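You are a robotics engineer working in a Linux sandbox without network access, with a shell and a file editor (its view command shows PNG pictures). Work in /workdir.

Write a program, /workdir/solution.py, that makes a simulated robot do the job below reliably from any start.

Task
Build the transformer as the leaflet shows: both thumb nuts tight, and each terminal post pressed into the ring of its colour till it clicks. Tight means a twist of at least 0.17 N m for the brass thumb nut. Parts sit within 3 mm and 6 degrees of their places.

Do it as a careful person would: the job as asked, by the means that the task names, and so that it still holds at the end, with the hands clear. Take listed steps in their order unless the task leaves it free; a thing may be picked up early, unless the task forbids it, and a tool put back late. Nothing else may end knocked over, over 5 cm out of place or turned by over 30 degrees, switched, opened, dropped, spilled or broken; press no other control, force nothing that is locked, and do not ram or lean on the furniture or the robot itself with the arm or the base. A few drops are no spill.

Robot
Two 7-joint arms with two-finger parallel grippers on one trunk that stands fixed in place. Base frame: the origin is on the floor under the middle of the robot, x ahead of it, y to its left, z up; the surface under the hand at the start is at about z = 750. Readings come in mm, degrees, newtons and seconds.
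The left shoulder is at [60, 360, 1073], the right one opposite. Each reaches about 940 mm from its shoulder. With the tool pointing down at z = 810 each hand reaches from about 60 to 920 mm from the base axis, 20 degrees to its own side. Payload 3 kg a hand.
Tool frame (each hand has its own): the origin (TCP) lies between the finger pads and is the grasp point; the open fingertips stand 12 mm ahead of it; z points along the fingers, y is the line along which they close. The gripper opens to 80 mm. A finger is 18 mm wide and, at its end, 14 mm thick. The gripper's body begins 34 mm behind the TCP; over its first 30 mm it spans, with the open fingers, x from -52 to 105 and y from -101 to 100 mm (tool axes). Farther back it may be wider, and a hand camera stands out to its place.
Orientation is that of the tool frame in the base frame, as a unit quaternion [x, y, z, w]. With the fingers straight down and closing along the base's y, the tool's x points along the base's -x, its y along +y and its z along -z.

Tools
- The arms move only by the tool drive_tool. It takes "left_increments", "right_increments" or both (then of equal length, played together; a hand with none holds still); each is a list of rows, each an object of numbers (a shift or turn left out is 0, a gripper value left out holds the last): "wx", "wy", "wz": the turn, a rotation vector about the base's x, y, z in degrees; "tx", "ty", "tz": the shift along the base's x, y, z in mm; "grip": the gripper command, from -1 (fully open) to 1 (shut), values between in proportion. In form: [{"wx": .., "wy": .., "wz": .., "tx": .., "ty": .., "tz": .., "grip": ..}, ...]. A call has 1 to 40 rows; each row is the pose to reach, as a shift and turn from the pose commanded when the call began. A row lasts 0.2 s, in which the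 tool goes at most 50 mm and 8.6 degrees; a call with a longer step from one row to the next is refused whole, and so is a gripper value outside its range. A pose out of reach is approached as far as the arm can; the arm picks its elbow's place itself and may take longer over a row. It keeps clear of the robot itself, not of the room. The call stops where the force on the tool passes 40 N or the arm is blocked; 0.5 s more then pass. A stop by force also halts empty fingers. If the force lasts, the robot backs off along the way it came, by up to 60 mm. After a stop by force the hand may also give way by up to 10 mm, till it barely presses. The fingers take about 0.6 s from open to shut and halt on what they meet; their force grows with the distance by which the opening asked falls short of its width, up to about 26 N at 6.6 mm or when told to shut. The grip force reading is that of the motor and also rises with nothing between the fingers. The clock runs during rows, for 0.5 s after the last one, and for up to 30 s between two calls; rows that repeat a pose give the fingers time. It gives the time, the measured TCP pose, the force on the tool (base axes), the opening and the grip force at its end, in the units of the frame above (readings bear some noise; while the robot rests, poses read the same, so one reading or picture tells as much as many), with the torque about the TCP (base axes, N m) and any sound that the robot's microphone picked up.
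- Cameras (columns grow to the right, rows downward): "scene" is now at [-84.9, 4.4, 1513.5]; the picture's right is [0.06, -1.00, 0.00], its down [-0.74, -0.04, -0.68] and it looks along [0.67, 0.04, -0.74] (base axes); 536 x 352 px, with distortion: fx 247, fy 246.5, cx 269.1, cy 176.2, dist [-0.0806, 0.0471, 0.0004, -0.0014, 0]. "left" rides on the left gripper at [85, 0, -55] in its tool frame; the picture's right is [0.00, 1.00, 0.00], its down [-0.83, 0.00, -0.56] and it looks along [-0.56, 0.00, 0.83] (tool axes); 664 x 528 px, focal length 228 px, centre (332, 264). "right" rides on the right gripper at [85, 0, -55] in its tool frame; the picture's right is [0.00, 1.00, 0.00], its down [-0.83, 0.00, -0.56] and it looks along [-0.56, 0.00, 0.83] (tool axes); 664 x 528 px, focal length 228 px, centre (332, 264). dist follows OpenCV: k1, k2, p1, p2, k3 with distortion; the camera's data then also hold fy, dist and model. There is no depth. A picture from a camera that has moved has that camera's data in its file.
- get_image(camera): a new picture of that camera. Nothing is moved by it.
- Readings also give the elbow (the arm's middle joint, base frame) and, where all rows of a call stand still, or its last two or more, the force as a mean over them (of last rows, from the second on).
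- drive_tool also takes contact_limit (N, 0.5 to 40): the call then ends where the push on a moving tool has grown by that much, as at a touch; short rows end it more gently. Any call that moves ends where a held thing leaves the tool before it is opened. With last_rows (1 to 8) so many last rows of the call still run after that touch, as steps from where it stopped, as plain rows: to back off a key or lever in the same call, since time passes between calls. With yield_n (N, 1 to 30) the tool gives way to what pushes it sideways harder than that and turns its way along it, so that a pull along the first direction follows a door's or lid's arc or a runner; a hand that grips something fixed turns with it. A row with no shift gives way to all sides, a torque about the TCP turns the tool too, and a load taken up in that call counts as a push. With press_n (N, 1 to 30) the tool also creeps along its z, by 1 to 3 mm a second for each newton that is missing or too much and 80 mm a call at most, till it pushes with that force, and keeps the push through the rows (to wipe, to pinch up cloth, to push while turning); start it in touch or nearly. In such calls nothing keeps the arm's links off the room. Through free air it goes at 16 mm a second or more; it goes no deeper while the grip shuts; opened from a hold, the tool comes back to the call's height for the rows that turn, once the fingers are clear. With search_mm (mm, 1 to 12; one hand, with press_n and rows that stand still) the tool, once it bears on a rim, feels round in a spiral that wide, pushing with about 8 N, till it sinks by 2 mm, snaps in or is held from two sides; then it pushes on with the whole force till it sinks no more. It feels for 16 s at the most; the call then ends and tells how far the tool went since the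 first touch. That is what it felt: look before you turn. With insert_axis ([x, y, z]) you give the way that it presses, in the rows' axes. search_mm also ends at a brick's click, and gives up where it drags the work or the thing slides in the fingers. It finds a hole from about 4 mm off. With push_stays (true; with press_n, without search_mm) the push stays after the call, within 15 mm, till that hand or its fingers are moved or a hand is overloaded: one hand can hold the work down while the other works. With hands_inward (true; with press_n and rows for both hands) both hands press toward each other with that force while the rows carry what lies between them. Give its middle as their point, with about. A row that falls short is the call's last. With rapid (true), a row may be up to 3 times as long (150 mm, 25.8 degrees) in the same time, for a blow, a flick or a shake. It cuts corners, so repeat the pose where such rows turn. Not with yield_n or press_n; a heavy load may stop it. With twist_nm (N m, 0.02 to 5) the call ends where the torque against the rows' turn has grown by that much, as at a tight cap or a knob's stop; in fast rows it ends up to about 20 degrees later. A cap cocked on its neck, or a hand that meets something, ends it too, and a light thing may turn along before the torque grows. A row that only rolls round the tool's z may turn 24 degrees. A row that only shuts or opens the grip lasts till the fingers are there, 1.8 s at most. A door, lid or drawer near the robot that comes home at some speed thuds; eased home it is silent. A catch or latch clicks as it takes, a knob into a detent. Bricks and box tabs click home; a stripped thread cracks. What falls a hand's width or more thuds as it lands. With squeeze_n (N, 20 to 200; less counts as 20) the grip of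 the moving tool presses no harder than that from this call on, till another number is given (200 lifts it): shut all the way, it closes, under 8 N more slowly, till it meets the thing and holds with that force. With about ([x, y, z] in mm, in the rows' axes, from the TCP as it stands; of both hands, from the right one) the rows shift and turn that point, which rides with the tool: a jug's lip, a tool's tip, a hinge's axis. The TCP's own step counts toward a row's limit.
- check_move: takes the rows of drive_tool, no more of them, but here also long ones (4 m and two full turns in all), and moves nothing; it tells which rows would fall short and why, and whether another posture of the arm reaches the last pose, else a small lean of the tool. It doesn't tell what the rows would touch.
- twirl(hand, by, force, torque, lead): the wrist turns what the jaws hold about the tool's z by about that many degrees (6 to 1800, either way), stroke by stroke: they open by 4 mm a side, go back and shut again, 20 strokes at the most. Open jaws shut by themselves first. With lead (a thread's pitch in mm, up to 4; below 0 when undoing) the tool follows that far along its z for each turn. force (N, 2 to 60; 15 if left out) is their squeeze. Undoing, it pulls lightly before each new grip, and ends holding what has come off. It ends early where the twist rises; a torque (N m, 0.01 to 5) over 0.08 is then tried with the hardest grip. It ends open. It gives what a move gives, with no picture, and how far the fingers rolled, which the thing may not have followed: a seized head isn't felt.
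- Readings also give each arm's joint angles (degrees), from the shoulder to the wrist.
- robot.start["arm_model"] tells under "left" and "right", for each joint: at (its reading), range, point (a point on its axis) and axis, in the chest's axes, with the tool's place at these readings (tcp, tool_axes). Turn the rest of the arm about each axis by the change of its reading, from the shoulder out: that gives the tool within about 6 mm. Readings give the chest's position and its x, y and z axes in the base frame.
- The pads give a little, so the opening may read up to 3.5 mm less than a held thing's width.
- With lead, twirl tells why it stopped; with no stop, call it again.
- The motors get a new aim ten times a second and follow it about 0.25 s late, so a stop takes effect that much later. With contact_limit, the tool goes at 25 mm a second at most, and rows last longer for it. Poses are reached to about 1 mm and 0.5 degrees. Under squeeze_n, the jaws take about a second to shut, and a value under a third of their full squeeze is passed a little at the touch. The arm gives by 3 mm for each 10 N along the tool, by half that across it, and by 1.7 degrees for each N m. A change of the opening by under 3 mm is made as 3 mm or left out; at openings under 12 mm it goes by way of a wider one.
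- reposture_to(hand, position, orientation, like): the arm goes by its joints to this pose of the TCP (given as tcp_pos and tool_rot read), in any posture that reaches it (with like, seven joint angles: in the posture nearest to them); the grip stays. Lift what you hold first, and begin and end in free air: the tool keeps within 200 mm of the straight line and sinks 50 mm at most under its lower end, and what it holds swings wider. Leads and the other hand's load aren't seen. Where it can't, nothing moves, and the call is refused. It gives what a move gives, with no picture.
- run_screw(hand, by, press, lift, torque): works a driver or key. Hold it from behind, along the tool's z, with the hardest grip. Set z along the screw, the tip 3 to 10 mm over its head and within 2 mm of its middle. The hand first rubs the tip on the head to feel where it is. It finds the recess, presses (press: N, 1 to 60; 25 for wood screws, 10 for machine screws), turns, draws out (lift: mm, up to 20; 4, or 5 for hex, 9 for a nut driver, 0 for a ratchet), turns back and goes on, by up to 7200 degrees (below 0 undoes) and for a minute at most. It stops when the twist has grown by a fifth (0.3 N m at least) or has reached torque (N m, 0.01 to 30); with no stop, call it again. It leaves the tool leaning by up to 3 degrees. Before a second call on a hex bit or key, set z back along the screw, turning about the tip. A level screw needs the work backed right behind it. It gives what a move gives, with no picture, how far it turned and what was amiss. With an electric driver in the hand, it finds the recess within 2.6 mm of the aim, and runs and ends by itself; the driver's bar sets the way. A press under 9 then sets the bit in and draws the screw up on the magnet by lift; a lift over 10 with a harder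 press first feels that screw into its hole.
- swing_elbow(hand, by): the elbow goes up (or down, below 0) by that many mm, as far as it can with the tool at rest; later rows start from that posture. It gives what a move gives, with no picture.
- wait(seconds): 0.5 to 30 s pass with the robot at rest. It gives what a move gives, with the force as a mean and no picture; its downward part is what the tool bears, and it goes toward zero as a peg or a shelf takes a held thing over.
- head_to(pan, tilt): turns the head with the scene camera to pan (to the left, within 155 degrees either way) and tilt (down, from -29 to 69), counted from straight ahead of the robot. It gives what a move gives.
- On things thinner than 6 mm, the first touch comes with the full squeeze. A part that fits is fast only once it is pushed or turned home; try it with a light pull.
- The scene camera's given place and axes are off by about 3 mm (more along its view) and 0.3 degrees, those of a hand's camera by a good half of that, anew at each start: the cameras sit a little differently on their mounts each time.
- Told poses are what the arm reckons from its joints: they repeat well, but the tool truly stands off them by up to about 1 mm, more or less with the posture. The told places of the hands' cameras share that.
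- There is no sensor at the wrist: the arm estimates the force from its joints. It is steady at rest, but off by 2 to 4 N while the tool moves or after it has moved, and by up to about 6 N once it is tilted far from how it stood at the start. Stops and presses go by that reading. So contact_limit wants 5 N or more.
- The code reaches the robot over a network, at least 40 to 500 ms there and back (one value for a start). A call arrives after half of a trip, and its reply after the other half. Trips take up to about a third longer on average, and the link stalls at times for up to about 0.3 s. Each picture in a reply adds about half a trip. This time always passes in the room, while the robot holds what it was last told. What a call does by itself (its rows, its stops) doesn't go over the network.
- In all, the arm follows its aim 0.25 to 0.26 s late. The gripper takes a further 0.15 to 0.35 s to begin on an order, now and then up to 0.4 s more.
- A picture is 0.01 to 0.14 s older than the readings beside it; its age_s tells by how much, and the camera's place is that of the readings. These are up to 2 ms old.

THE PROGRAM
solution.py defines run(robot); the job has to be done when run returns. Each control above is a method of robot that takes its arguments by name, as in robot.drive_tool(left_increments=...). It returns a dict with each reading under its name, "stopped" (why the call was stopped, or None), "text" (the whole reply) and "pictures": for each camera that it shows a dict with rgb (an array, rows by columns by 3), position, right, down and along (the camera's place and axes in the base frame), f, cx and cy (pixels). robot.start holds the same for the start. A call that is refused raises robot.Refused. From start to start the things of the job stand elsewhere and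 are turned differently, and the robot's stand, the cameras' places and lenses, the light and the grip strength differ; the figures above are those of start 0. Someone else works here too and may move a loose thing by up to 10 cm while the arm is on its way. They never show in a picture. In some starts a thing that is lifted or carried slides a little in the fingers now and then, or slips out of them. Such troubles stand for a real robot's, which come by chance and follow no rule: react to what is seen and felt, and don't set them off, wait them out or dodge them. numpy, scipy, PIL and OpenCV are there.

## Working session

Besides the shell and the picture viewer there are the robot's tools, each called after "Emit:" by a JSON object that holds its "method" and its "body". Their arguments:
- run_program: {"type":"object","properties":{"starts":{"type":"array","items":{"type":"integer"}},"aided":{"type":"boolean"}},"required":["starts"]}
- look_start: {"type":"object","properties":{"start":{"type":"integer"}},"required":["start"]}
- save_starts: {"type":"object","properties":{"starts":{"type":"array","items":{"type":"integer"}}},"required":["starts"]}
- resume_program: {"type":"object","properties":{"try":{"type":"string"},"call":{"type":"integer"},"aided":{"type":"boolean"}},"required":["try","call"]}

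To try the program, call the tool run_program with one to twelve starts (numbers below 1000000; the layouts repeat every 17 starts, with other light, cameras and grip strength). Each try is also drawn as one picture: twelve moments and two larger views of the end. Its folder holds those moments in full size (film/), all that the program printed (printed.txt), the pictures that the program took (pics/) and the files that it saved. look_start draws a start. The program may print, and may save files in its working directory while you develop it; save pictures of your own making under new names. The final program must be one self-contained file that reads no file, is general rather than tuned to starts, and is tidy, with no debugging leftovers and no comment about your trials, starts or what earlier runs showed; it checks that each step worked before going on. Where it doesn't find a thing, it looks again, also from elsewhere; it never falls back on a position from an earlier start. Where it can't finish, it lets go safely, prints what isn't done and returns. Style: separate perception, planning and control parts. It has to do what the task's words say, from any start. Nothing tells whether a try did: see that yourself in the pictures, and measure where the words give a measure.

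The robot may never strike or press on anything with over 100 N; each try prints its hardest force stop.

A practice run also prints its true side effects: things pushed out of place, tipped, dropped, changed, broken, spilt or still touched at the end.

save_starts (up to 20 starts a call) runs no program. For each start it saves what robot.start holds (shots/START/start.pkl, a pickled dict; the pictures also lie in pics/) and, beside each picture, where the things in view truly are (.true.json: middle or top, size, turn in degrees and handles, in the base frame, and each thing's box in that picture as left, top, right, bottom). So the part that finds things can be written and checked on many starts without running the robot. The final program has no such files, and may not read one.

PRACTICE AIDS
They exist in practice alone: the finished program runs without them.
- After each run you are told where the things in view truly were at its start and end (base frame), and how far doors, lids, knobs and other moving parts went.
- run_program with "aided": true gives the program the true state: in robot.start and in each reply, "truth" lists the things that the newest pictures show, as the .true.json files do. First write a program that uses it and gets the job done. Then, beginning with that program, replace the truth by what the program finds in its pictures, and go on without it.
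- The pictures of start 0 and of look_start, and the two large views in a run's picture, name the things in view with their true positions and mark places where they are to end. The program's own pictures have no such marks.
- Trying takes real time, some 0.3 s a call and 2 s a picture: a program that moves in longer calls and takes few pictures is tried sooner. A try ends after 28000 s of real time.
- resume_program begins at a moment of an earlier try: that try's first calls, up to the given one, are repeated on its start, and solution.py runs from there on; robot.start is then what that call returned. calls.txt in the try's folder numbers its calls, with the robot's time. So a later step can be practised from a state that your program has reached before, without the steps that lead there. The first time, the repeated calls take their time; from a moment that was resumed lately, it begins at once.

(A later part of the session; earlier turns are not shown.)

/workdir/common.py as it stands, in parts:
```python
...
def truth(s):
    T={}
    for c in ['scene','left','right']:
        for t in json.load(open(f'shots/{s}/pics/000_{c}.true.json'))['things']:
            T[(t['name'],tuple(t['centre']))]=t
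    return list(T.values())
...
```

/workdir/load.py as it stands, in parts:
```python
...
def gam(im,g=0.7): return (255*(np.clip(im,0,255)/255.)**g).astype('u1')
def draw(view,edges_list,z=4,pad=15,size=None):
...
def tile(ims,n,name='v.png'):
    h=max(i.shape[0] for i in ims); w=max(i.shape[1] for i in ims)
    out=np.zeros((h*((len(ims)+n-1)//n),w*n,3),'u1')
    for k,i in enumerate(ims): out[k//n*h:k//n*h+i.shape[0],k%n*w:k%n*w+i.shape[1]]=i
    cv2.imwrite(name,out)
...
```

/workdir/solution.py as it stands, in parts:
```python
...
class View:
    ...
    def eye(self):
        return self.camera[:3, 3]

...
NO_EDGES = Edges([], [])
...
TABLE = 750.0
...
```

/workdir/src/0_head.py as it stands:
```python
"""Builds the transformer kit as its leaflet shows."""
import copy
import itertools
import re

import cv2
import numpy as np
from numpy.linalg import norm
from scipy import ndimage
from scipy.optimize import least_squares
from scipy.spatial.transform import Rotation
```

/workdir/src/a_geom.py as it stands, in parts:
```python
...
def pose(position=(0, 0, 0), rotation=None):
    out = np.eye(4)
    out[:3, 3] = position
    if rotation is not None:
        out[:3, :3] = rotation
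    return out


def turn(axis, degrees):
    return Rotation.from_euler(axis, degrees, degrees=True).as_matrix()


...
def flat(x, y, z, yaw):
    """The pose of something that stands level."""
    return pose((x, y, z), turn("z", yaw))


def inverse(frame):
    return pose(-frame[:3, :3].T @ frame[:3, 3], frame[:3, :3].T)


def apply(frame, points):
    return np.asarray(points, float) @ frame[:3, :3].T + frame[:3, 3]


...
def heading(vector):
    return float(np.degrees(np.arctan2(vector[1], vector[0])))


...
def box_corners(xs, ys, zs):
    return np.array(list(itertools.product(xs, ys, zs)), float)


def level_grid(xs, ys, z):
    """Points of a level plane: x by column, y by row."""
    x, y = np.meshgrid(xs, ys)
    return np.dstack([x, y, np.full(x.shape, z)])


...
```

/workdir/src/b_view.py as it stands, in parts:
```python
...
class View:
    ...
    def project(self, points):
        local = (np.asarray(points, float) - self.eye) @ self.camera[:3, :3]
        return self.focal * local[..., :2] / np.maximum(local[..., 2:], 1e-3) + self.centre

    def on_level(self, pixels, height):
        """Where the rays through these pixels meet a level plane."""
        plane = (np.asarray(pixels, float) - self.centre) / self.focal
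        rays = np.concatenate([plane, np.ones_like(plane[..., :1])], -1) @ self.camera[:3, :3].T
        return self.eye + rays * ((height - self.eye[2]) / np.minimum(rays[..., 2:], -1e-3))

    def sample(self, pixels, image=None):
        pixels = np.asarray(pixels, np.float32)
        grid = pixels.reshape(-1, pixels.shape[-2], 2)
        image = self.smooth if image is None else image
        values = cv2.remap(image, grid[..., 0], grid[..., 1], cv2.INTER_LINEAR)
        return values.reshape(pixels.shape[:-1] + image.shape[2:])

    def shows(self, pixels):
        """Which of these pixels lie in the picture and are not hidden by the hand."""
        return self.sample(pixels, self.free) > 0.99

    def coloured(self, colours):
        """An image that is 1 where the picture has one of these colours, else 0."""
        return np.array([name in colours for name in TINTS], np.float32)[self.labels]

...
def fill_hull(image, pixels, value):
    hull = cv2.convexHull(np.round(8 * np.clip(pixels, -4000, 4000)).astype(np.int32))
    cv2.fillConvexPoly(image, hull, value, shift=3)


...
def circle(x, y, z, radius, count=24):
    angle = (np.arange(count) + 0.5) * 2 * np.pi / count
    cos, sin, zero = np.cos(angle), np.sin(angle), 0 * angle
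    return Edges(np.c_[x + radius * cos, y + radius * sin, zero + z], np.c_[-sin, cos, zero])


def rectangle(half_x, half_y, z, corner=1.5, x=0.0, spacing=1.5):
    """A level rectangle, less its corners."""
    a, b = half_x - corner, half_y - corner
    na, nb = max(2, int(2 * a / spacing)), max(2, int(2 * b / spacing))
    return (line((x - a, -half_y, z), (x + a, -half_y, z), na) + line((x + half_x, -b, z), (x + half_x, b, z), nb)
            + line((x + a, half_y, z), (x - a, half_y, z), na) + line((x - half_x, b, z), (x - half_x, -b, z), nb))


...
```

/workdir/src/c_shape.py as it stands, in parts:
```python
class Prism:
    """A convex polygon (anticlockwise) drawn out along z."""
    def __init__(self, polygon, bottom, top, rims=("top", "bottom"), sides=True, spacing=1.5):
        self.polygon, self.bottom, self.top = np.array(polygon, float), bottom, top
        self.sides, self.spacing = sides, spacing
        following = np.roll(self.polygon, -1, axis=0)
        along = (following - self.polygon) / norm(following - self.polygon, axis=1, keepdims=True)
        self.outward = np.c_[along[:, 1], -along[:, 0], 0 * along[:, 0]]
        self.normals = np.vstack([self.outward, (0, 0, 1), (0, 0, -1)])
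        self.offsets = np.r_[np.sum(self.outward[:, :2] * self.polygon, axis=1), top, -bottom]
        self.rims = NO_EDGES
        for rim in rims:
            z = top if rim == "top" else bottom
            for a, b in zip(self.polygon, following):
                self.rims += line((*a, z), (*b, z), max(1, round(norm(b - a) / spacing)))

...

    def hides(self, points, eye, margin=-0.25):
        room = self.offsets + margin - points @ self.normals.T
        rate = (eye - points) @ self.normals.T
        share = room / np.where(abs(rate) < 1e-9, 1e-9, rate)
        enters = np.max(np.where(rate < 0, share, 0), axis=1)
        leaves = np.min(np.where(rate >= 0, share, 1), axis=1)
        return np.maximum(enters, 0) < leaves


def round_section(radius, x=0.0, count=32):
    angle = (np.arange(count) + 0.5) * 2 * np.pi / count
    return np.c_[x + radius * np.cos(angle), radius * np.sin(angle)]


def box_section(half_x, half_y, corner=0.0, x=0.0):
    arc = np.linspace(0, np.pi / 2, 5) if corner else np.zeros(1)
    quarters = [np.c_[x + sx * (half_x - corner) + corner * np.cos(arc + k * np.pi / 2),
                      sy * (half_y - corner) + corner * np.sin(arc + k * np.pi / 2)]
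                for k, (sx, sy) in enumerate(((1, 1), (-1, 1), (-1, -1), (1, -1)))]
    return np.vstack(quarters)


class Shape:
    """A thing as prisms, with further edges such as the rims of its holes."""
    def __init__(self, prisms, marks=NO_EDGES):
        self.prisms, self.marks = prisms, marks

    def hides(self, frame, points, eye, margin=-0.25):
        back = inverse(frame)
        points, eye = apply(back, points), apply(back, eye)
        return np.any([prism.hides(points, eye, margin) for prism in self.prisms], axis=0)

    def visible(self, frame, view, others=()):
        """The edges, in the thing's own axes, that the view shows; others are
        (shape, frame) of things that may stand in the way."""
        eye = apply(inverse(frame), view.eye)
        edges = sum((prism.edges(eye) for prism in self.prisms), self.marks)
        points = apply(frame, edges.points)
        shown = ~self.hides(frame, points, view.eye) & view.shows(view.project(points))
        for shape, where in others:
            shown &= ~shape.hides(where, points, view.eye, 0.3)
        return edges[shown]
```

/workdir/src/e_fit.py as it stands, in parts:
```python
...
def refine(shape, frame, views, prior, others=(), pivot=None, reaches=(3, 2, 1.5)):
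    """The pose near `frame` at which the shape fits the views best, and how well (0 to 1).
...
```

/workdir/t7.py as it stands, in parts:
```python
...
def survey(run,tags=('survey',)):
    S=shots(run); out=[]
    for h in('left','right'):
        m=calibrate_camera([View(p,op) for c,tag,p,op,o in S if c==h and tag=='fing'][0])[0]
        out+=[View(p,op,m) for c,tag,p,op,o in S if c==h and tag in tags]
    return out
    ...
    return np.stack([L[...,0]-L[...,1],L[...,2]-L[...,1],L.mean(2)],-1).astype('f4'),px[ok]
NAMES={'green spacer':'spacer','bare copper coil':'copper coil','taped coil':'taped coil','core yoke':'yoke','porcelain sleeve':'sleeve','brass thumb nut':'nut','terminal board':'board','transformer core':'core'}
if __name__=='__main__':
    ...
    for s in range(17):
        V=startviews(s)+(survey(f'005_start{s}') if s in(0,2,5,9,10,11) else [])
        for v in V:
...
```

View /workdir/v.png

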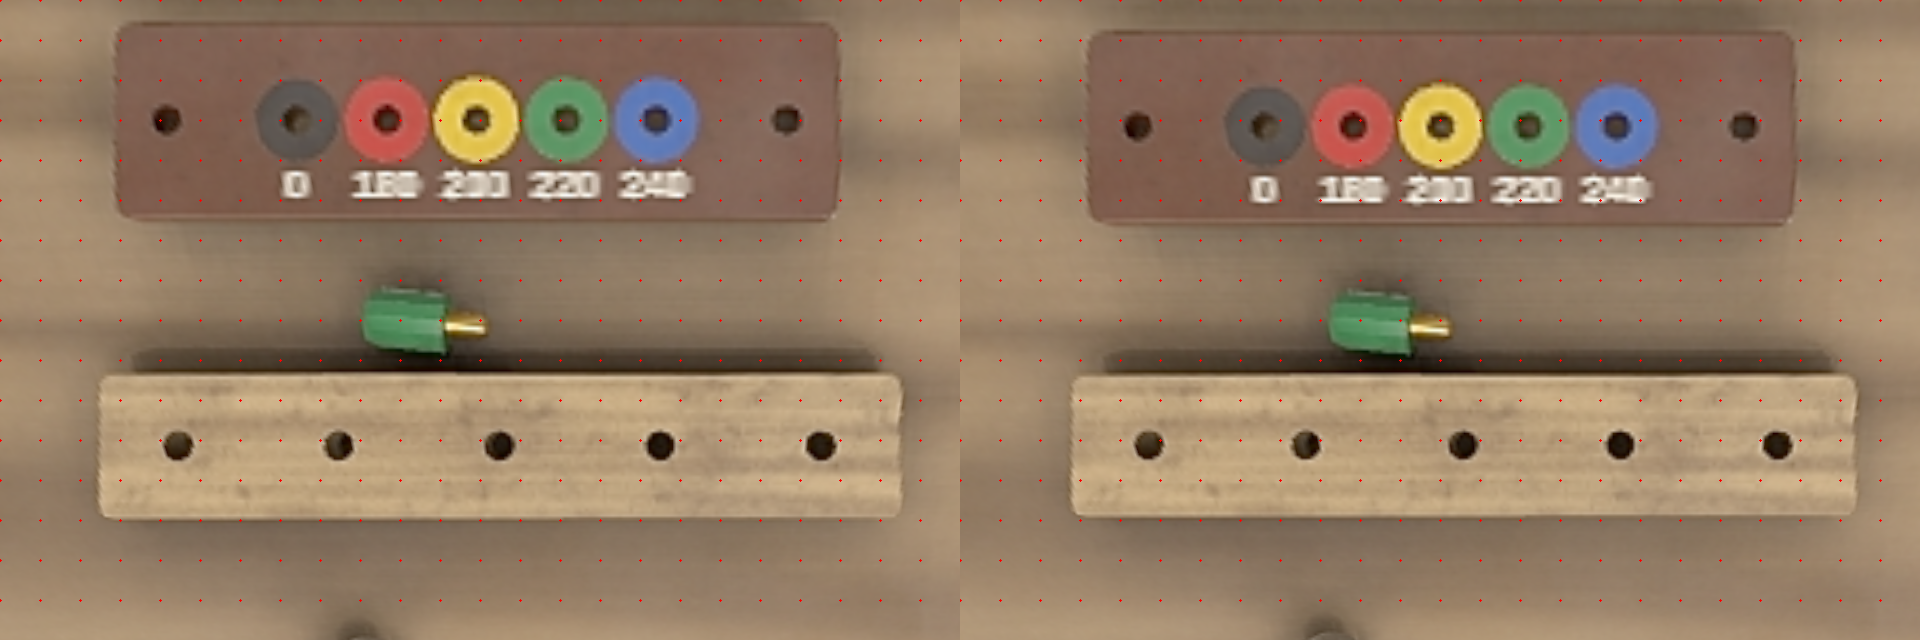

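```bash
cd /workdir && python3 - <<'E'
s=open('src/c_shape.py').read()
s=s.replace('''        self.rims = NO_EDGES
''','''        self.corners = np.vstack([np.c_[self.polygon, np.full(len(along), z)] for z in (bottom, top)])
        self.rims = NO_EDGES
''')
s=s.replace('''    def visible(self''','''    def draw(self, image, frame, view, origin=0):
        """Set the shape's silhouette to 1, in an image that begins at the pixel `origin`."""
        for prism in self.prisms:
            fill_hull(image, view.project(apply(frame, prism.corners)) - origin, 1)

    def visible(self''')
s=s.replace('''        self.prisms, self.marks = prisms, marks
''','''        self.prisms, self.marks = prisms, marks
        self.corners = np.vstack([prism.corners for prism in prisms])
        self.middle = (prisms[0].corners.min(axis=0) + prisms[0].corners.max(axis=0)) / 2
        self.radius = norm(self.corners - self.middle, axis=1).max()
        self.surface = np.vstack([prism.surface() for prism in prisms])
''')
s=s.replace('''    def hides(self, points, eye, margin=-0.25):
        room''','''    def surface(self):
        """Points a few mm apart on the sides and on both ends."""
        closed = np.vstack([self.polygon, self.polygon[:1]])
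        walked = np.r_[0, np.cumsum(norm(np.diff(closed, axis=0), axis=1))]
        stops = np.linspace(0, walked[-1], max(6, int(walked[-1] / 4)), endpoint=False)
        outline = np.c_[np.interp(stops, walked, closed[:, 0]), np.interp(stops, walked, closed[:, 1])]
        heights = np.linspace(self.bottom, self.top, 2 + int((self.top - self.bottom) / 9))
        inner = (outline[::2] + outline.mean(axis=0)) / 2
        return np.vstack([np.c_[ring, np.full(len(ring), z)]
                          for ring, levels in ((outline, heights), (inner, (self.bottom, self.top))) for z in levels])

    def hides(self, points, eye, margin=-0.25):
        room''')
open('src/c_shape.py','w').write(s)
E
cat > src/d_kit.py <<'E'
# ----------------------------------------------------------------------------
# The kit. A part's origin lies in the middle of the face that it sits on, its
# x runs along its length and its z points up when it is in its place.
# ----------------------------------------------------------------------------

LIMB_X, LIMB_HALF, LIMB_TOP = 35.0, 10.8, 92.2
ROD_X, ROD_TOP = 76.0, 141.0
BOARD_THICKNESS, BLOCK_HEIGHT = 8.0, 12.0
POST_HEIGHT, PIN_LENGTH, POST_RADIUS = 20.0, 10.0, 7.3
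SOCKET_X = (-44.0, -22.0, 0.0, 22.0, 44.0)
POST_COLOURS = ("black", "red", "yellow", "green", "blue")
AS_BUILT, ON_SIDE, ON_END, OVERTURNED = np.eye(3), turn("x", 90), turn("y", 90), turn("x", 180)


class Rest:
    """A way in which a shape lies on the bench; it looks the same after a turn by `period`."""

    def __init__(self, shape, rotation, period, lift=0.0):
        shift = -rotation @ shape.middle
        shift[2] = lift - (shape.corners @ rotation.T)[:, 2].min()
        self.pose, self.period, self.lift = pose(shift, rotation), period, lift
        self.upright = rotation is AS_BUILT
        self.top = apply(self.pose, shape.prisms[0].corners)[:, 2].max()


class Kind:
    """A kind of thing: its shape, its colours, and the ways in which it may lie, the usual
    one first. The accent, (colours, corners), is a patch that tells its two ends apart."""

    def __init__(self, name, shape, colours, rests, accent=None):
        self.name, self.shape, self.colours, self.accent = name, shape, colours, accent
        self.rests = [Rest(shape, *rest) for rest in rests]


def holes(xs, z, radius, count=16):
    return sum((circle(x, 0, z, radius, count) for x in xs), NO_EDGES)


def ring_kind(name, height, colours):
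    shape = Shape([Prism(box_section(25, 25, 9), 0, height, rims=("top",), spacing=2)],
                  rectangle(11.35, 11.35, height, corner=1))
    return Kind(name, shape, colours, [(AS_BUILT, 90)])


def post_kind(colour):
    shape = Shape([Prism(round_section(POST_RADIUS, count=24), 0, POST_HEIGHT, spacing=1.2),
                   Prism(round_section(2.8, count=12), -PIN_LENGTH, 0, rims=("bottom",), spacing=1.0)])
    colours = {"black": ("black", "steel"), "yellow": ("yellow", "brass")}.get(colour, (colour,))
    return Kind(colour + " post", shape, colours, [(ON_END, 360)], (("brass", "yellow"), shape.prisms[1].corners))


CORE = Kind("core", Shape(
    [Prism(box_section(94.4, 44.5, 2), 0, 6.4, rims=("top",), sides=False, spacing=3),
     Prism(box_section(68, 20), 6, 28, rims=(), sides=False)]
    + [Prism(box_section(LIMB_HALF, LIMB_HALF, 0, x), 30, LIMB_TOP, rims=("top",), spacing=2) for x in (-LIMB_X, LIMB_X)]
    + [Prism(round_section(2.8, x, 24), 30, ROD_TOP - 2, rims=(), spacing=2) for x in (-ROD_X, ROD_X)]),
    ("slate", "steel", "black"), [(AS_BUILT, 180)])
SPACER = ring_kind("spacer", 10, ("moss",))
COPPER_COIL = ring_kind("copper coil", 24, ("copper",))
TAPED_COIL = ring_kind("taped coil", 20, ("yellow", "brass"))
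YOKE = Kind("yoke", Shape([Prism(box_section(86, 11), 0, 16, rims=("top",), spacing=3)], holes((-ROD_X, ROD_X), 16, 3.3)),
            ("steel", "black", "white"), [(AS_BUILT, 180)])
SLEEVE = Kind("sleeve", Shape([Prism(round_section(10), 0, 14)], circle(0, 0, 13.3, 3.4)),
              ("white", "steel"), [(AS_BUILT, 1)])
BOARD = Kind("board", Shape([Prism(box_section(89, 24, 4), 0, BOARD_THICKNESS, rims=("top",), sides=False, spacing=3)],
                            holes((-ROD_X, ROD_X) + SOCKET_X, BOARD_THICKNESS, 3.2) + holes(SOCKET_X, BOARD_THICKNESS, 10.4, 24)),
             ("brown", "white", "steel") + POST_COLOURS, [(AS_BUILT, 360, BLOCK_HEIGHT), (AS_BUILT, 360)],
             (("white", "steel"), box_corners((-30, 52), (-20, -13), [BOARD_THICKNESS])))
NUT = Kind("nut", Shape([Prism(round_section(12.3), 4, 14, rims=("top",)),
                         Prism(round_section(8.5), 0, 4, rims=(), sides=False)], circle(0, 0, 13.6, 3.0)),
           ("brass", "yellow"), [(AS_BUILT, 1)])
POSTS = {colour: post_kind(colour) for colour in POST_COLOURS}
RACK = Kind("rack", Shape([Prism(box_section(100, 18, 3), 0, 14, rims=("top",), sides=False, spacing=3)],
                          holes((-80, -40, 0, 40, 80), 14, 3.5)), ("pale",), [(AS_BUILT, 180)])
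BLOCK = Kind("block", Shape([Prism(box_section(60, 12), 0, BLOCK_HEIGHT)]), ("pale",), [(AS_BUILT, 180)])
KIT = [CORE, BOARD, YOKE, RACK] + [TAPED_COIL, COPPER_COIL] * 2 + [SPACER] * 4 + [SLEEVE, NUT] * 2 + list(POSTS.values())


class Thing:
    """One thing on the bench. Its frame is None while its place is not known."""

    def __init__(self, kind, frame=None, rest=None, quality=0.0):
        self.kind, self.frame, self.rest, self.quality = kind, frame, rest, quality
        self.seat = None

    @property
    def base(self):
        """The level pose on the bench under its middle."""
        return self.frame @ inverse(self.rest.pose)

    @property
    def middle(self):
        return apply(self.frame, self.kind.shape.middle)

    def at(self, base):
        return Thing(self.kind, base @ self.rest.pose, self.rest)
E
cat > src/f_find.py <<'E'
def cover(view, things):
    """An image that is 1 where the view shows neither the hand nor any of these things."""
    hidden = np.zeros(view.free.shape, np.uint8)
    for thing in things:
        thing.kind.shape.draw(hidden, thing.frame, view)
    return view.free * (cv2.dilate(hidden, np.ones((5, 5), np.uint8)) == 0)


def likeness(kind, frame, view, usable):
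    """How much more of the kind's colours lies in its silhouette than round it (1 at
    best), and the share of the silhouette that could be looked at."""
    pixels = view.project(apply(frame, kind.shape.corners))
    band = int(np.clip(4 * view.focal / norm(frame[:3, 3] - view.eye), 3, 10))
    low = np.floor(np.clip(pixels.min(axis=0), -300, 900)).astype(int) - band - 2
    size = np.ceil(np.clip(pixels.max(axis=0), -300, 900)).astype(int) + band + 2 - low
    inside = np.zeros(size[::-1], np.uint8)
    kind.shape.draw(inside, frame, view, low)
    around = cv2.dilate(inside, np.ones((2 * band + 1,) * 2, np.uint8)) - cv2.dilate(inside, np.ones((3, 3), np.uint8))

    def crop(image):
        return cv2.warpAffine(image, np.c_[np.eye(2), -low], tuple(map(int, size)), flags=cv2.INTER_NEAREST)

    usable = crop(usable)
    colour = crop(view.coloured(kind.colours + (kind.accent[0] if kind.accent else ()))) * usable
    fill, spill = ((colour * part).sum() / max((usable * part).sum(), 1) for part in (inside, around))
    return float(fill - spill), float((usable * inside).sum() / max(inside.sum(), 1))


class Sight:
    """Some views, less what known things hide in them."""

    def __init__(self, views, known=()):
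        self.views, self.known = views, list(known)
        self.usable = [cover(view, self.known) for view in views]

    def from_above(self, grid, colours):
        """How much each point of a level grid has these colours, and whether it is seen."""
        total, weights = np.zeros(grid.shape[:2]), np.zeros(grid.shape[:2])
        for view, usable in zip(self.views, self.usable):
            pixels = view.project(grid)
            weight = view.sample(pixels, usable) * (100 / norm(grid - view.eye, axis=2)) ** 6
            total += weight * view.sample(pixels, view.coloured(colours))
            weights += weight
        return np.where(weights > 0, total / np.maximum(weights, 1e-20), 0.3).astype(np.float32)

    def check(self, thing):
        """The thing as fitted to the nearest views, with a quality from 0 to 1."""
        kind = thing.kind
        nearest = sorted(zip(self.views, self.usable), key=lambda pair: norm(pair[0].eye - thing.middle))
        showing = (pair for pair in nearest if likeness(kind, thing.frame, *pair)[1] > 0.45)
        chosen = list(itertools.islice(showing, 2))
        if not chosen:
            return Thing(kind, thing.frame, thing.rest)
        others = [(other.kind.shape, other.frame) for other in self.known if norm(other.middle - thing.middle) < 250]
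        frame, support = refine(kind.shape, thing.frame, [view for view, _ in chosen], (4, 4, 0.6, 0.01, 0.01, 6),
                                others, thing.base, (5, 3, 2, 1.5))
        colour = np.mean([likeness(kind, frame, *pair)[0] for pair in chosen])
        return Thing(kind, frame, thing.rest, float(np.sqrt(max(colour, 0) * support)))

    def search(self, kind, rest, area, step, count):
        """The places in an area (x from, x to, y from, y to) that are most like the kind."""
        grid = level_grid(np.arange(*area[:2], step), np.arange(*area[2:], step), TABLE + 0.85 * rest.top)
        body = self.from_above(grid, kind.colours)
        accent = kind.accent and self.from_above(grid, kind.accent[0])
        yaws = np.arange(0, rest.period, min(12.0, 150 * step / kind.shape.radius))
        scores = []
        for yaw in yaws:
            frame = flat(0, 0, 0, yaw) @ rest.pose
            kernels = template(kind, frame, step)
            scores.append(cv2.filter2D(body, -1, kernels[0]))
            if kind.accent:
                scores[-1] += 0.25 * cv2.filter2D(accent, -1, kernels[1])
        best, chosen = np.max(scores, axis=0), np.argmax(scores, axis=0)
        peaks = np.argwhere((best == ndimage.maximum_filter(best, int(24 / step))) & (best > 0.3))
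        peaks = sorted(map(tuple, peaks), key=lambda peak: -best[peak])[:count]
        return [self.check(Thing(kind, flat(*grid[peak][:2], TABLE, yaws[chosen[peak]]) @ rest.pose, rest))
                for peak in peaks]


def template(kind, frame, step):
    """Filters that answer to the kind's footprint, and to its accent, seen from above."""
    half, fine = int((kind.shape.radius + 8) / step), 3

    def footprint(corners, grown=0.0):
        image = np.zeros(((2 * half + 1) * fine,) * 2, np.uint8)
        fill_hull(image, (apply(frame, corners)[:, :2] / step + half + 0.5) * fine - 0.5, 1)
        image = cv2.distanceTransform(1 - image, cv2.DIST_L2, 3) <= grown * fine / step
        return cv2.resize(image.astype(np.float32), (2 * half + 1,) * 2, interpolation=cv2.INTER_AREA)

    body = footprint(kind.shape.prisms[0].corners)
    accent = footprint(kind.accent[1]) if kind.accent else 0 * body
    around = (footprint(kind.shape.prisms[0].corners, 6) - body) * (1 - accent)
    return body / body.sum() - around / around.sum(), accent / max(accent.sum(), 1)


def overlap(one, other):
    """Whether two sightings claim the same spot."""
    def holds(outer, inner):
        local = apply(inverse(outer.frame), inner.middle)
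        return np.all(abs(local - outer.kind.shape.middle)[:2] < np.ptp(outer.kind.shape.corners, axis=0)[:2] / 2 + 2)
    return norm((one.middle - other.middle)[:2]) < 12 or any(
        a.rest.upright and holds(a, b) for a, b in ((one, other), (other, one)))


def find_things(missing, known, views, area, step, least, any_rest=False):
    """Give the missing things the best places that the views offer, large things first."""
    known = list(known)
    for low, high in ((60, np.inf), (25, 60), (0, 25)):
        wanted = [thing for thing in missing if low <= thing.kind.shape.radius < high]
        if not wanted:
            continue
        sight, sightings = Sight(views, known), []
        for kind in dict.fromkeys(thing.kind for thing in wanted):
            for rest in kind.rests if any_rest else kind.rests[:1]:
                sightings += sight.search(kind, rest, area, step, 3 + sum(thing.kind is kind for thing in wanted))
        for seen in sorted(sightings, key=lambda seen: -seen.quality):
            thing = next((thing for thing in wanted if thing.kind is seen.kind and thing.frame is None), None)
            if thing and seen.quality > least and not any(overlap(seen, other) for other in known):
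                thing.frame, thing.rest, thing.quality = seen.frame, seen.rest, seen.quality
                known.append(thing)


E
cat > t10.py <<'E'
from t7 import *
import time
ims=[]
for s in(0,2,5,9,10,11):
    V=survey(f'005_start{s}'); T=[Thing(k) for k in KIT]; t0=time.time()
    find_things(T,[],V,(300,1020,-680,540),2.0,0.3)
    out=[]
    for t in T:
        if t.frame is None: out.append(f'{t.kind.name} LOST'); continue
        tr=[u for u in truth(s) if NAMES.get(u['name'],u['name'].replace(' terminal',''))==t.kind.name]
        e=min([norm(t.middle[:2]-u['centre'][:2]) for u in tr],default=-1)
        out.append(f'{t.kind.name[:5]} {t.quality:.2f}'+(f' e{e:.0f}' if e>1.8 else ''))
    print(s,round(time.time()-t0,1),'; '.join(out))
    X=level_grid(np.arange(1050,340,-2.),np.arange(560,-700,-2.),750).transpose(1,0,2); best=np.full(X.shape[:2],-1e9); im=np.zeros(X.shape)
    for v in V:
        px=v.project(X); sc=np.where(v.shows(px),-norm(X-v.eye,axis=-1),-1e9); m=sc>best; im[m]=v.sample(px,v.rgb)[m]; best=np.maximum(best,sc)
    im=gam(im[...,::-1]).copy()
    for t in T:
        if t.frame is None: continue
        for p in t.kind.shape.prisms:
            P=apply(t.frame,p.corners); cv2.polylines(im,[cv2.convexHull(np.round(np.c_[560-P[:,1],1050-P[:,0]]*4).astype('i4'))],True,(255,0,255),1,shift=3)
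    ims.append(im)
tile(ims,3)
E
python3 t10.py
```

```text
0 18.6 core 0.83; board 0.83; yoke 0.87; rack 0.91; taped 0.93; coppe 0.92; taped 0.92; coppe 0.85; space 0.87; space 0.86; space 0.84; space 0.83; sleev 0.94; nut 0.91; sleev 0.91; nut 0.85; black 0.71; red p 0.72; yello 0.80; green 0.70 e5; blue  0.73
2 17.3 core 0.70 e2; board 0.81; yoke 0.84; rack 0.91; taped 0.94; coppe 0.88; taped 0.91; coppe 0.37 e21; space 0.88; space 0.88; space 0.87; space 0.79; sleev 0.79; nut 0.90 e2; sleev 0.73; nut 0.89; black 0.64; red p 0.66; yello 0.73; green 0.71 e5; blue  0.72
5 18.1 core 0.83; board 0.87; yoke 0.91; rack 0.88; taped 0.86; coppe 0.90; taped 0.34 e7; coppe 0.85; space 0.86; space 0.86; space 0.85; space 0.84; sleev 0.86; nut 0.88; sleev 0.83; nut 0.87; black 0.57; red p 0.69; yello 0.78; green 0.71 e5; blue  0.73
9 17.2 core 0.63 e2; board 0.87; yoke 0.74; rack 0.94; taped 0.95; coppe 0.88; taped 0.79; coppe 0.84; space 0.87; space 0.87; space 0.76; space 0.74; sleev 0.91; nut 0.90 e2; sleev 0.87; nut 0.87; black 0.58; red p 0.73; yello 0.80; green 0.71 e3; blue  0.71
10 16.8 core 0.81; board 0.40 e346; yoke 0.92; rack 0.83; taped 0.92; coppe 0.91; taped 0.89; coppe 0.89; space 0.89; space 0.89; space 0.89; space 0.88; sleev 0.89; nut 0.88; sleev 0.74; nut 0.86; black 0.71; red p 0.80; yello 0.84; green 0.75 e4; blue  0.75
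11 17.8 core 0.86; board 0.86; yoke 0.87; rack 0.94; taped 0.92; coppe 0.88; taped 0.88; coppe 0.43 e13; space 0.87; space 0.87; space 0.87; space 0.86; sleev 0.86; nut 0.90; sleev 0.83; nut 0.85; black 0.62; red p 0.78; yello 0.85; green 0.73 e4; blue  0.74
```

View /workdir/v.png

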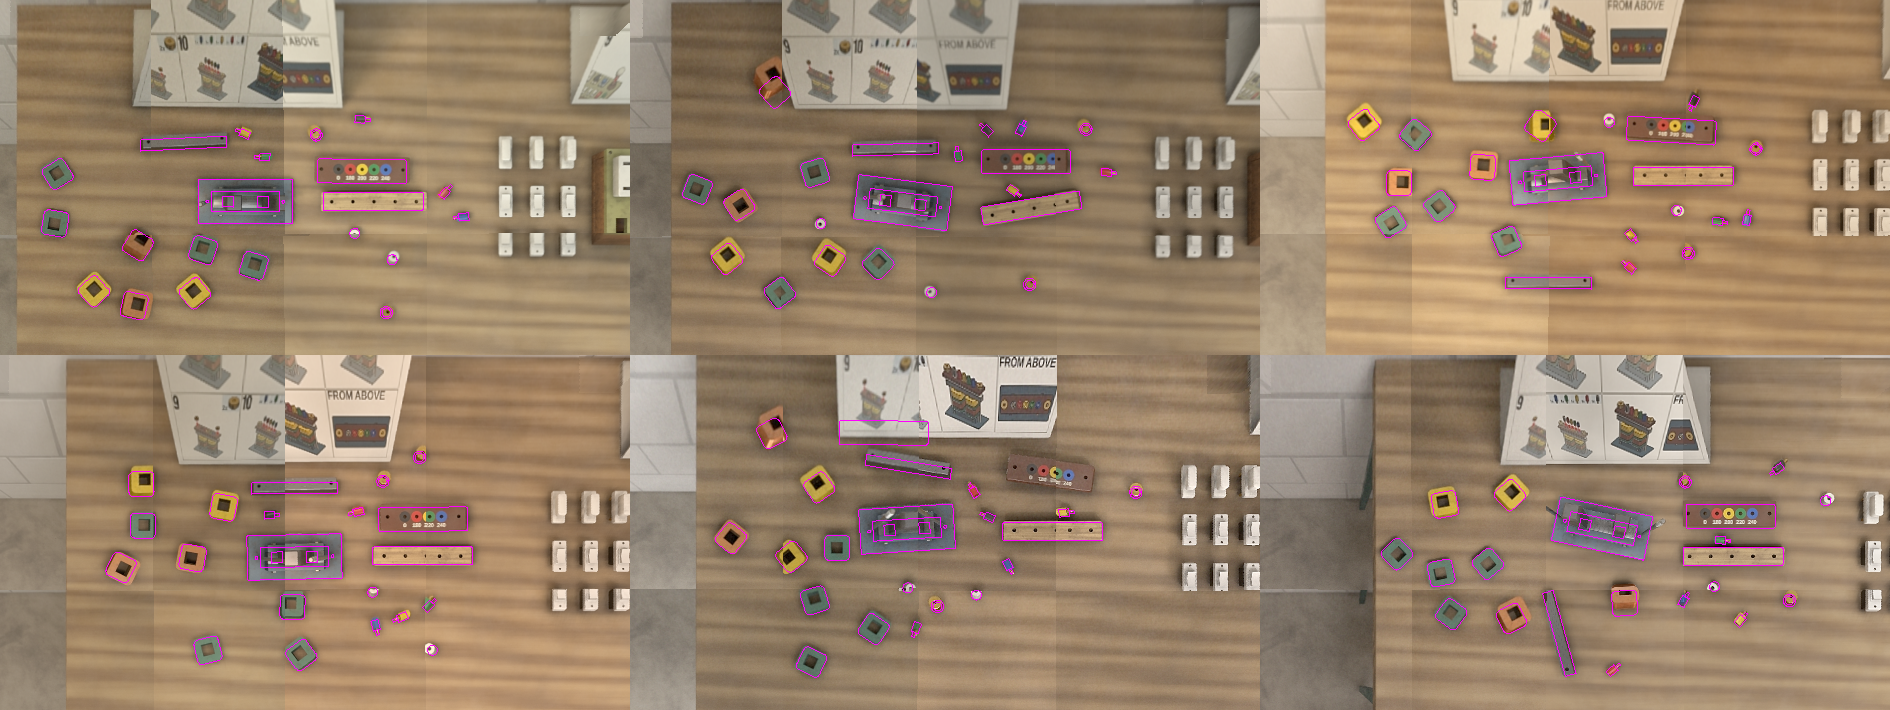

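```bash
cd /workdir && python3 - <<'E'
s=open('src/b_view.py').read()
s=s.replace('''    def coloured(self, colours):''','''    def rectified(self, image, grid):
        """An image of this view as it lies on a level grid."""
        steps = np.c_[grid[0, 1] - grid[0, 0], grid[1, 0] - grid[0, 0], grid[0, 0] - self.eye]
        lens = np.array([[self.focal, 0, self.centre[0]], [0, self.focal, self.centre[1]], [0, 0, 1]])
        return cv2.warpPerspective(image, lens @ self.camera[:3, :3].T @ steps, grid.shape[1::-1],
                                   flags=cv2.INTER_LINEAR | cv2.WARP_INVERSE_MAP)

    @functools.cached_property
    def nearness(self):
        """An image of 100 mm over the distance of the bench, 0 where the view runs flat."""
        rows, columns = np.indices(self.free.shape)
        ranges = norm(self.on_level(np.dstack([columns, rows]), TABLE) - self.eye, axis=2)
        return np.where(ranges < 3.5 * (self.eye[2] - TABLE), 100 / ranges, 0).astype(np.float32)

    def coloured(self, colours):''')
open('src/b_view.py','w').write(s)
s=open('src/0_head.py').read().replace('import itertools','import functools\nimport itertools')
open('src/0_head.py','w').write(s)
s=open('src/d_kit.py').read().replace('("brown", "white", "steel") + POST_COLOURS','("brown",) + POST_COLOURS')
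open('src/d_kit.py','w').write(s)
s=open('src/f_find.py').read()
a=s.index('    def from_above'); b=s.index('    def check')
s=s[:a]+'''    def from_above(self, area, step, colours, heights):
        """How much each spot of an area has these colours at all of these heights."""
        shares = []
        for height in heights:
            grid = area_grid(area, step, height)
            total = sum(view.rectified(np.dstack([weight * view.coloured(colours), weight]), grid)
                        for view, weight in zip(self.views, self.weights))
            shares.append(np.where(total[..., 1] > 0, total[..., 0] / np.maximum(total[..., 1], 1e-20), 0.3))
        return np.min(shares, axis=0).astype(np.float32)

'''+s[b:]
s=s.replace('''        self.usable = [cover(view, self.known) for view in views]
''','''        self.usable = [cover(view, self.known) for view in views]
        self.weights = [usable * view.nearness ** 6 for view, usable in zip(views, self.usable)]
''')
s=s.replace('''        grid = level_grid(np.arange(*area[:2], step), np.arange(*area[2:], step), TABLE + 0.85 * rest.top)
        body = self.from_above(grid, kind.colours)
        accent = kind.accent and self.from_above(grid, kind.accent[0])
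''','''        grid = area_grid(area, step, TABLE)
        heights = TABLE + rest.lift + (rest.top - rest.lift) * np.array((0.1, 0.95) if rest.upright else (0.5,))
        body = self.from_above(area, step, kind.colours, heights)
        accent = kind.accent and self.from_above(area, step, kind.accent[0], heights[-1:])
''')
s=s.replace('''        """The places in an area (x from, x to, y from, y to) that are most like the kind."""''','''        """The places in an area that are most like the kind."""''')
s=s.replace('''def cover(view''','''def area_grid(area, step, height):
    """An area is (x from, x to, y from, y to)."""
    return level_grid(np.arange(*area[:2], step), np.arange(*area[2:], step), height)


def cover(view''')
s=s.replace('''    for low, high in ((60, np.inf), (25, 60), (0, 25)):''','''    for low, high, coarseness in ((60, np.inf, 1.6), (25, 60, 1.3), (0, 25, 1)):''')
s=s.replace("sight.search(kind, rest, area, step, 3 + sum(thing.kind is kind for thing in wanted))","sight.search(kind, rest, area, step * coarseness, count)")
s=s.replace('''            for rest in kind.rests if''','''            count = 3 + sum(thing.kind is kind for thing in wanted)
            for rest in kind.rests if''')
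s+='''BENCH_AREA, MAP_STEP = (280.0, 1160.0, -900.0, 640.0), 4.0
CLUTTER_HEIGHT, LEAFLET_HEIGHT, LEAFLET_LEAN = 36.0, 270.0, 0.62


class BenchMap:
    """Where the bench is bare, and what stands on it besides the kit. Whatever reaches
    far back from bare wood is taken for a leaflet, which leans away from the robot."""

    def __init__(self, views, things):
        self.grid = area_grid(BENCH_AREA, MAP_STEP, TABLE)
        wood = np.max([view.rectified(cv2.blur(view.coloured(("wood", "pale")), (3, 3)) * view.free * (view.nearness > 0.17),
                                      self.grid) for view in views], axis=0) > 0.9
        wood = ndimage.binary_opening(wood, np.ones((3, 3)))
        for thing in things:
            under = np.zeros(wood.shape, np.uint8)
            fill_hull(under, self._cells(apply(thing.frame, thing.kind.shape.corners)), 1)
            wood |= ndimage.binary_dilation(under, iterations=4)
        pieces, _ = ndimage.label(wood)
        self.bare = ~ndimage.binary_opening(pieces != np.argmax(np.bincount(pieces[wood])), np.ones((4, 4)))
        self.room = ndimage.distance_transform_edt(self.bare) * MAP_STEP
        self.points = self._obstacles()

    def _cells(self, points):
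        return (np.asarray(points)[..., :2] - self.grid[0, 0, :2]) / MAP_STEP

    def room_at(self, point):
        column, row = np.round(self._cells(point)).astype(int)
        return self.room[row, column]

    def _obstacles(self):
        columns = np.arange(self.bare.shape[1])
        front = np.maximum.accumulate(np.where(self.bare, columns, -1), axis=1)
        back = np.minimum.accumulate(np.where(self.bare, columns, columns[-1])[:, ::-1], axis=1)[:, ::-1]
        taken = ndimage.binary_opening(~self.bare & (front >= 0), np.ones((4, 4)))
        leaning = ndimage.binary_opening(taken & ((back - front) * MAP_STEP > 120), np.ones((8, 8)))
        height = np.where(leaning, np.minimum((columns - front) * MAP_STEP / LEAFLET_LEAN, LEAFLET_HEIGHT), CLUTTER_HEIGHT) * taken
        lowest = ndimage.minimum_filter(height, 5)
        points = [self.grid[row, column] + (0, 0, z)
                  for row, column in 2 * np.argwhere(taken[::2, ::2])
                  for z in np.arange(height[row, column], lowest[row, column] - 1, -14)]
        return np.reshape(points, (-1, 3))


'''
open('src/f_find.py','w').write(s)
s=open('t10.py').read()
s=s.replace("    ims.append(im)","""    M=BenchMap(V,[t for t in T if t.frame is not None]); print(len(M.points))
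    for p in M.points[np.argsort(M.points[:,2])]: cv2.circle(im,(int((560-p[1])/2),int((1050-p[0])/2)),1,(int(255-(p[2]-750)*.9),0,int((p[2]-750)*.9)),-1)
    for p in M.grid[M.bare&(M.room<5)]: cv2.circle(im,(int((560-p[1])/2),int((1050-p[0])/2)),0,(0,255,0),-1)
    ims.append(im)""").replace("1050,340","1050,270")
open('t10.py','w').write(s)
E
python3 t10.py
```

```text
0 8.6 core 0.83; board 0.83; yoke LOST; rack 0.91; taped 0.92; coppe 0.92; taped 0.92; coppe 0.85; space 0.87; space 0.86; space 0.84; space 0.83; sleev 0.94; nut 0.91; sleev 0.91; nut 0.85; black 0.70; red p 0.70; yello 0.80; green 0.71 e5; blue  0.73
12038
2 8.4 core 0.70; board 0.81; yoke 0.84; rack 0.90; taped 0.94; coppe 0.91; taped 0.91; coppe 0.87; space 0.88; space 0.88; space 0.88; space 0.78; sleev 0.79; nut 0.90; sleev 0.74; nut 0.90 e2; black 0.64; red p 0.66; yello 0.73; green 0.71 e5; blue  0.72
12804
5 8.7 core 0.83; board 0.86; yoke 0.91; rack 0.88; taped 0.92; coppe 0.90; taped 0.86; coppe 0.85; space 0.87; space 0.86; space 0.86; space 0.84; sleev 0.86; nut 0.88; sleev 0.83; nut 0.86; black 0.56; red p 0.70; yello 0.81; green 0.72 e5; blue  0.73
7605
9 8.6 core 0.65; board 0.87; yoke 0.58; rack 0.94; taped 0.95; coppe 0.88; taped 0.79; coppe 0.84; space 0.87; space 0.87; space 0.76; space 0.73; sleev 0.91; nut 0.90 e2; sleev 0.87; nut 0.87; black 0.58; red p 0.73; yello 0.81; green 0.72 e3; blue  0.70
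8544
10 9.5 core 0.81; board 0.82; yoke 0.92; rack 0.83; taped 0.93; coppe 0.91; taped 0.89; coppe 0.90; space 0.90; space 0.89; space 0.89; space 0.89; sleev 0.88; nut 0.88; sleev 0.74; nut 0.86; black 0.73; red p 0.80; yello 0.84; green 0.75 e4; blue  0.75
7497
11 9.0 core 0.86; board 0.86; yoke 0.87; rack 0.94; taped 0.92; coppe 0.90; taped 0.88; coppe 0.88; space 0.88; space 0.87; space 0.86; space 0.86; sleev 0.86; nut 0.90; sleev 0.82; nut 0.85; black 0.66; red p 0.78; yello 0.85; green 0.73 e4; blue  0.74
8154
```

View /workdir/v.png

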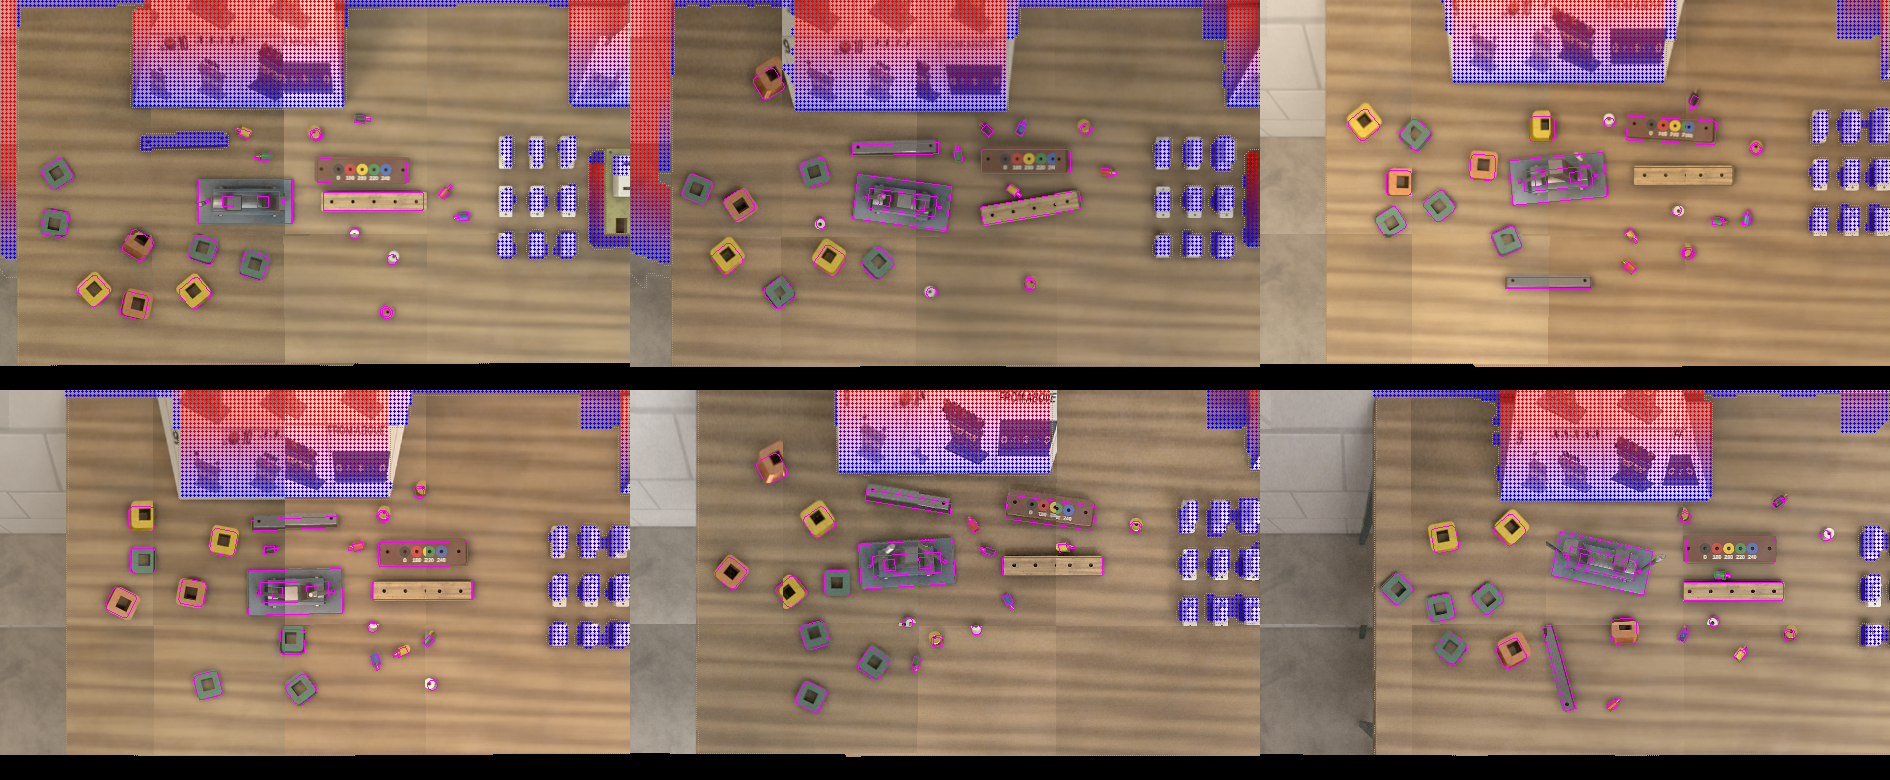

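```bash
cd /workdir && python3 - <<'E'
s=open('src/f_find.py').read()
s=s.replace('''        leaning = ndimage.binary_opening(taken & ((back - front) * MAP_STEP > 120), np.ones((8, 8)))
''','''        leaning = taken & ((back - front) * MAP_STEP > 120) & (np.cumsum(self.bare, axis=1) * MAP_STEP > 200)
        leaning = ndimage.binary_opening(leaning, np.ones((8, 8)))
''')
open('src/f_find.py','w').write(s)
E
cat > t11.py <<'E'
from t7 import *
for s in(0,9):
    V=survey(f'005_start{s}'); S=Sight(V)
    for t in S.search(YOKE,YOKE.rests[0],(300,1020,-680,540),3.2,12): print(s,t.middle,round(heading(t.frame[:,0])),round(t.quality,2))
E
python3 t11.py
```

```text
0 [413.38 536.32 757.99] -1 0.15
0 [467.47 539.33 758.02] -2 0.14
0 [650.22 537.1  758.04] -2 0.17
0 [598.37 537.58 758.09] -6 0.18
0 [611.77 537.67 757.84] -1 0.19
0 [670.54 535.84 757.96] -1 0.15
0 [577.25 540.88 758.05] -3 0.14
0 [763.91 194.44 757.41] 93 0.87
0 [300.  539.2 758. ] 0 0.0
0 [303.2 539.2 758. ] 0 0.0
0 [306.4 539.2 758. ] 0 0.0
0 [309.6 539.2 758. ] 0 0.0
9 [783.38 -27.88 757.84] 92 0.58
9 [ 692.74 -612.61  758.06] 0 0.43
9 [ 699.11 -612.58  758.08] 0 0.47
9 [ 699.1  -612.57  758.04] 0 0.47
9 [ 705.97 -612.48  758.15] 0 0.5
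9 [ 840.48 -139.05  757.91] 95 0.39
9 [ 602.89 -552.36  760.11] 0 0.42
9 [ 609.45 -552.43  760.02] 0 0.42
9 [ 611.2  -552.88  758.06] 0 0.43
9 [ 611.32 -552.91  758.02] 0 0.42
9 [ 617.14 -552.92  757.97] 0 0.42
9 [ 609.73 -611.91  759.23] 0 0.32
```

```bash
cd /workdir && python3 - <<'E'
s=open('src/f_find.py').read()
s=s.replace("cv2.filter2D(body, -1, kernels[0])","cv2.filter2D(body, -1, kernels[0], borderType=cv2.BORDER_REPLICATE)")
a=s.index("        peaks = np.argwhere"); b=s.index("def template")
s=s[:a]+'''        sightings = []
        while len(sightings) < count and best.max() > 0.3:
            peak = np.unravel_index(best.argmax(), best.shape)
            sightings.append(self.check(Thing(kind, flat(*grid[peak][:2], TABLE, yaws[chosen[peak]]) @ rest.pose, rest)))
            best[norm(grid - grid[peak], axis=2) < 0.7 * kind.shape.radius + 3] = 0
        return sightings


'''+s[b:]
s=s.replace("((60, np.inf, 1.6), (25, 60, 1.3), (0, 25, 1))","((140, np.inf, 2), (60, 140, 1.6), (25, 60, 1.3), (0, 25, 1))")
s=s.replace("count = 3 + sum(","count = 4 + sum(")
open('src/f_find.py','w').write(s)
E
python3 t10.py | cut -c1-330; python3 -c "
from load import *
print([(k.name,round(k.shape.radius),len(k.shape.surface)) for k in dict.fromkeys(KIT)])"
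```

```text
0 8.3 core 0.83; board 0.83; yoke 0.87; rack 0.91; taped 0.92; coppe 0.92; taped 0.92; coppe 0.85; space 0.87; space 0.86; space 0.84; space 0.83; sleev 0.94; nut 0.91; sleev 0.91; nut 0.85; black 0.70; red p 0.70; yello 0.80; green 0.71 e5; blue  0.73
9880
2 8.9 core 0.50 e4; board 0.81; yoke 0.84; rack 0.90; taped 0.94; coppe 0.91; taped 0.91; coppe 0.87; space 0.88; space 0.88; space 0.88; space 0.78; sleev 0.79; nut 0.90; sleev 0.74; nut 0.90 e2; black 0.64; red p 0.66; yello 0.73; green 0.71 e5; blue  0.72
10663
5 9.2 core 0.83; board 0.86; yoke 0.91; rack 0.88; taped 0.92; coppe 0.90; taped 0.86; coppe 0.85; space 0.87; space 0.86; space 0.86; space 0.84; sleev 0.86; nut 0.88; sleev 0.83; nut 0.86; black 0.56; red p 0.70; yello 0.81; green 0.72 e5; blue  0.73
7590
9 9.1 core 0.64 e2; board 0.87; yoke 0.58; rack 0.94; taped 0.95; coppe 0.88; taped 0.79; coppe 0.84; space 0.87; space 0.87; space 0.76; space 0.73; sleev 0.91; nut 0.90 e2; sleev 0.87; nut 0.87; black 0.58; red p 0.73; yello 0.81; green 0.72 e3; blue  0.70
8299
10 7.6 core 0.81; board 0.82; yoke 0.92; rack 0.83; taped 0.93; coppe 0.91; taped 0.89; coppe 0.90; space 0.90; space 0.89; space 0.89; space 0.89; sleev 0.88; nut 0.88; sleev 0.74; nut 0.86; black 0.73; red p 0.80; yello 0.84; green 0.75 e4; blue  0.75
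7676
11 9.0 core 0.86; board 0.86; yoke 0.87; rack 0.94; taped 0.92; coppe 0.90; taped 0.88; coppe 0.88; space 0.88; space 0.87; space 0.86; space 0.86; sleev 0.86; nut 0.90; sleev 0.82; nut 0.85; black 0.66; red p 0.78; yello 0.85; green 0.73 e4; blue  0.74
8177
[('core', 157, 1414), ('board', 91, 334), ('yoke', 87, 389), ('rack', 101, 464), ('taped coil', 33, 230), ('copper coil', 34, 230), ('spacer', 32, 184), ('sleeve', 12, 61), ('nut', 13, 117), ('black post', 20, 80), ('red post', 20, 80), ('yellow post', 20, 80), ('green post', 20, 80), ('blue post', 20, 80)]
```

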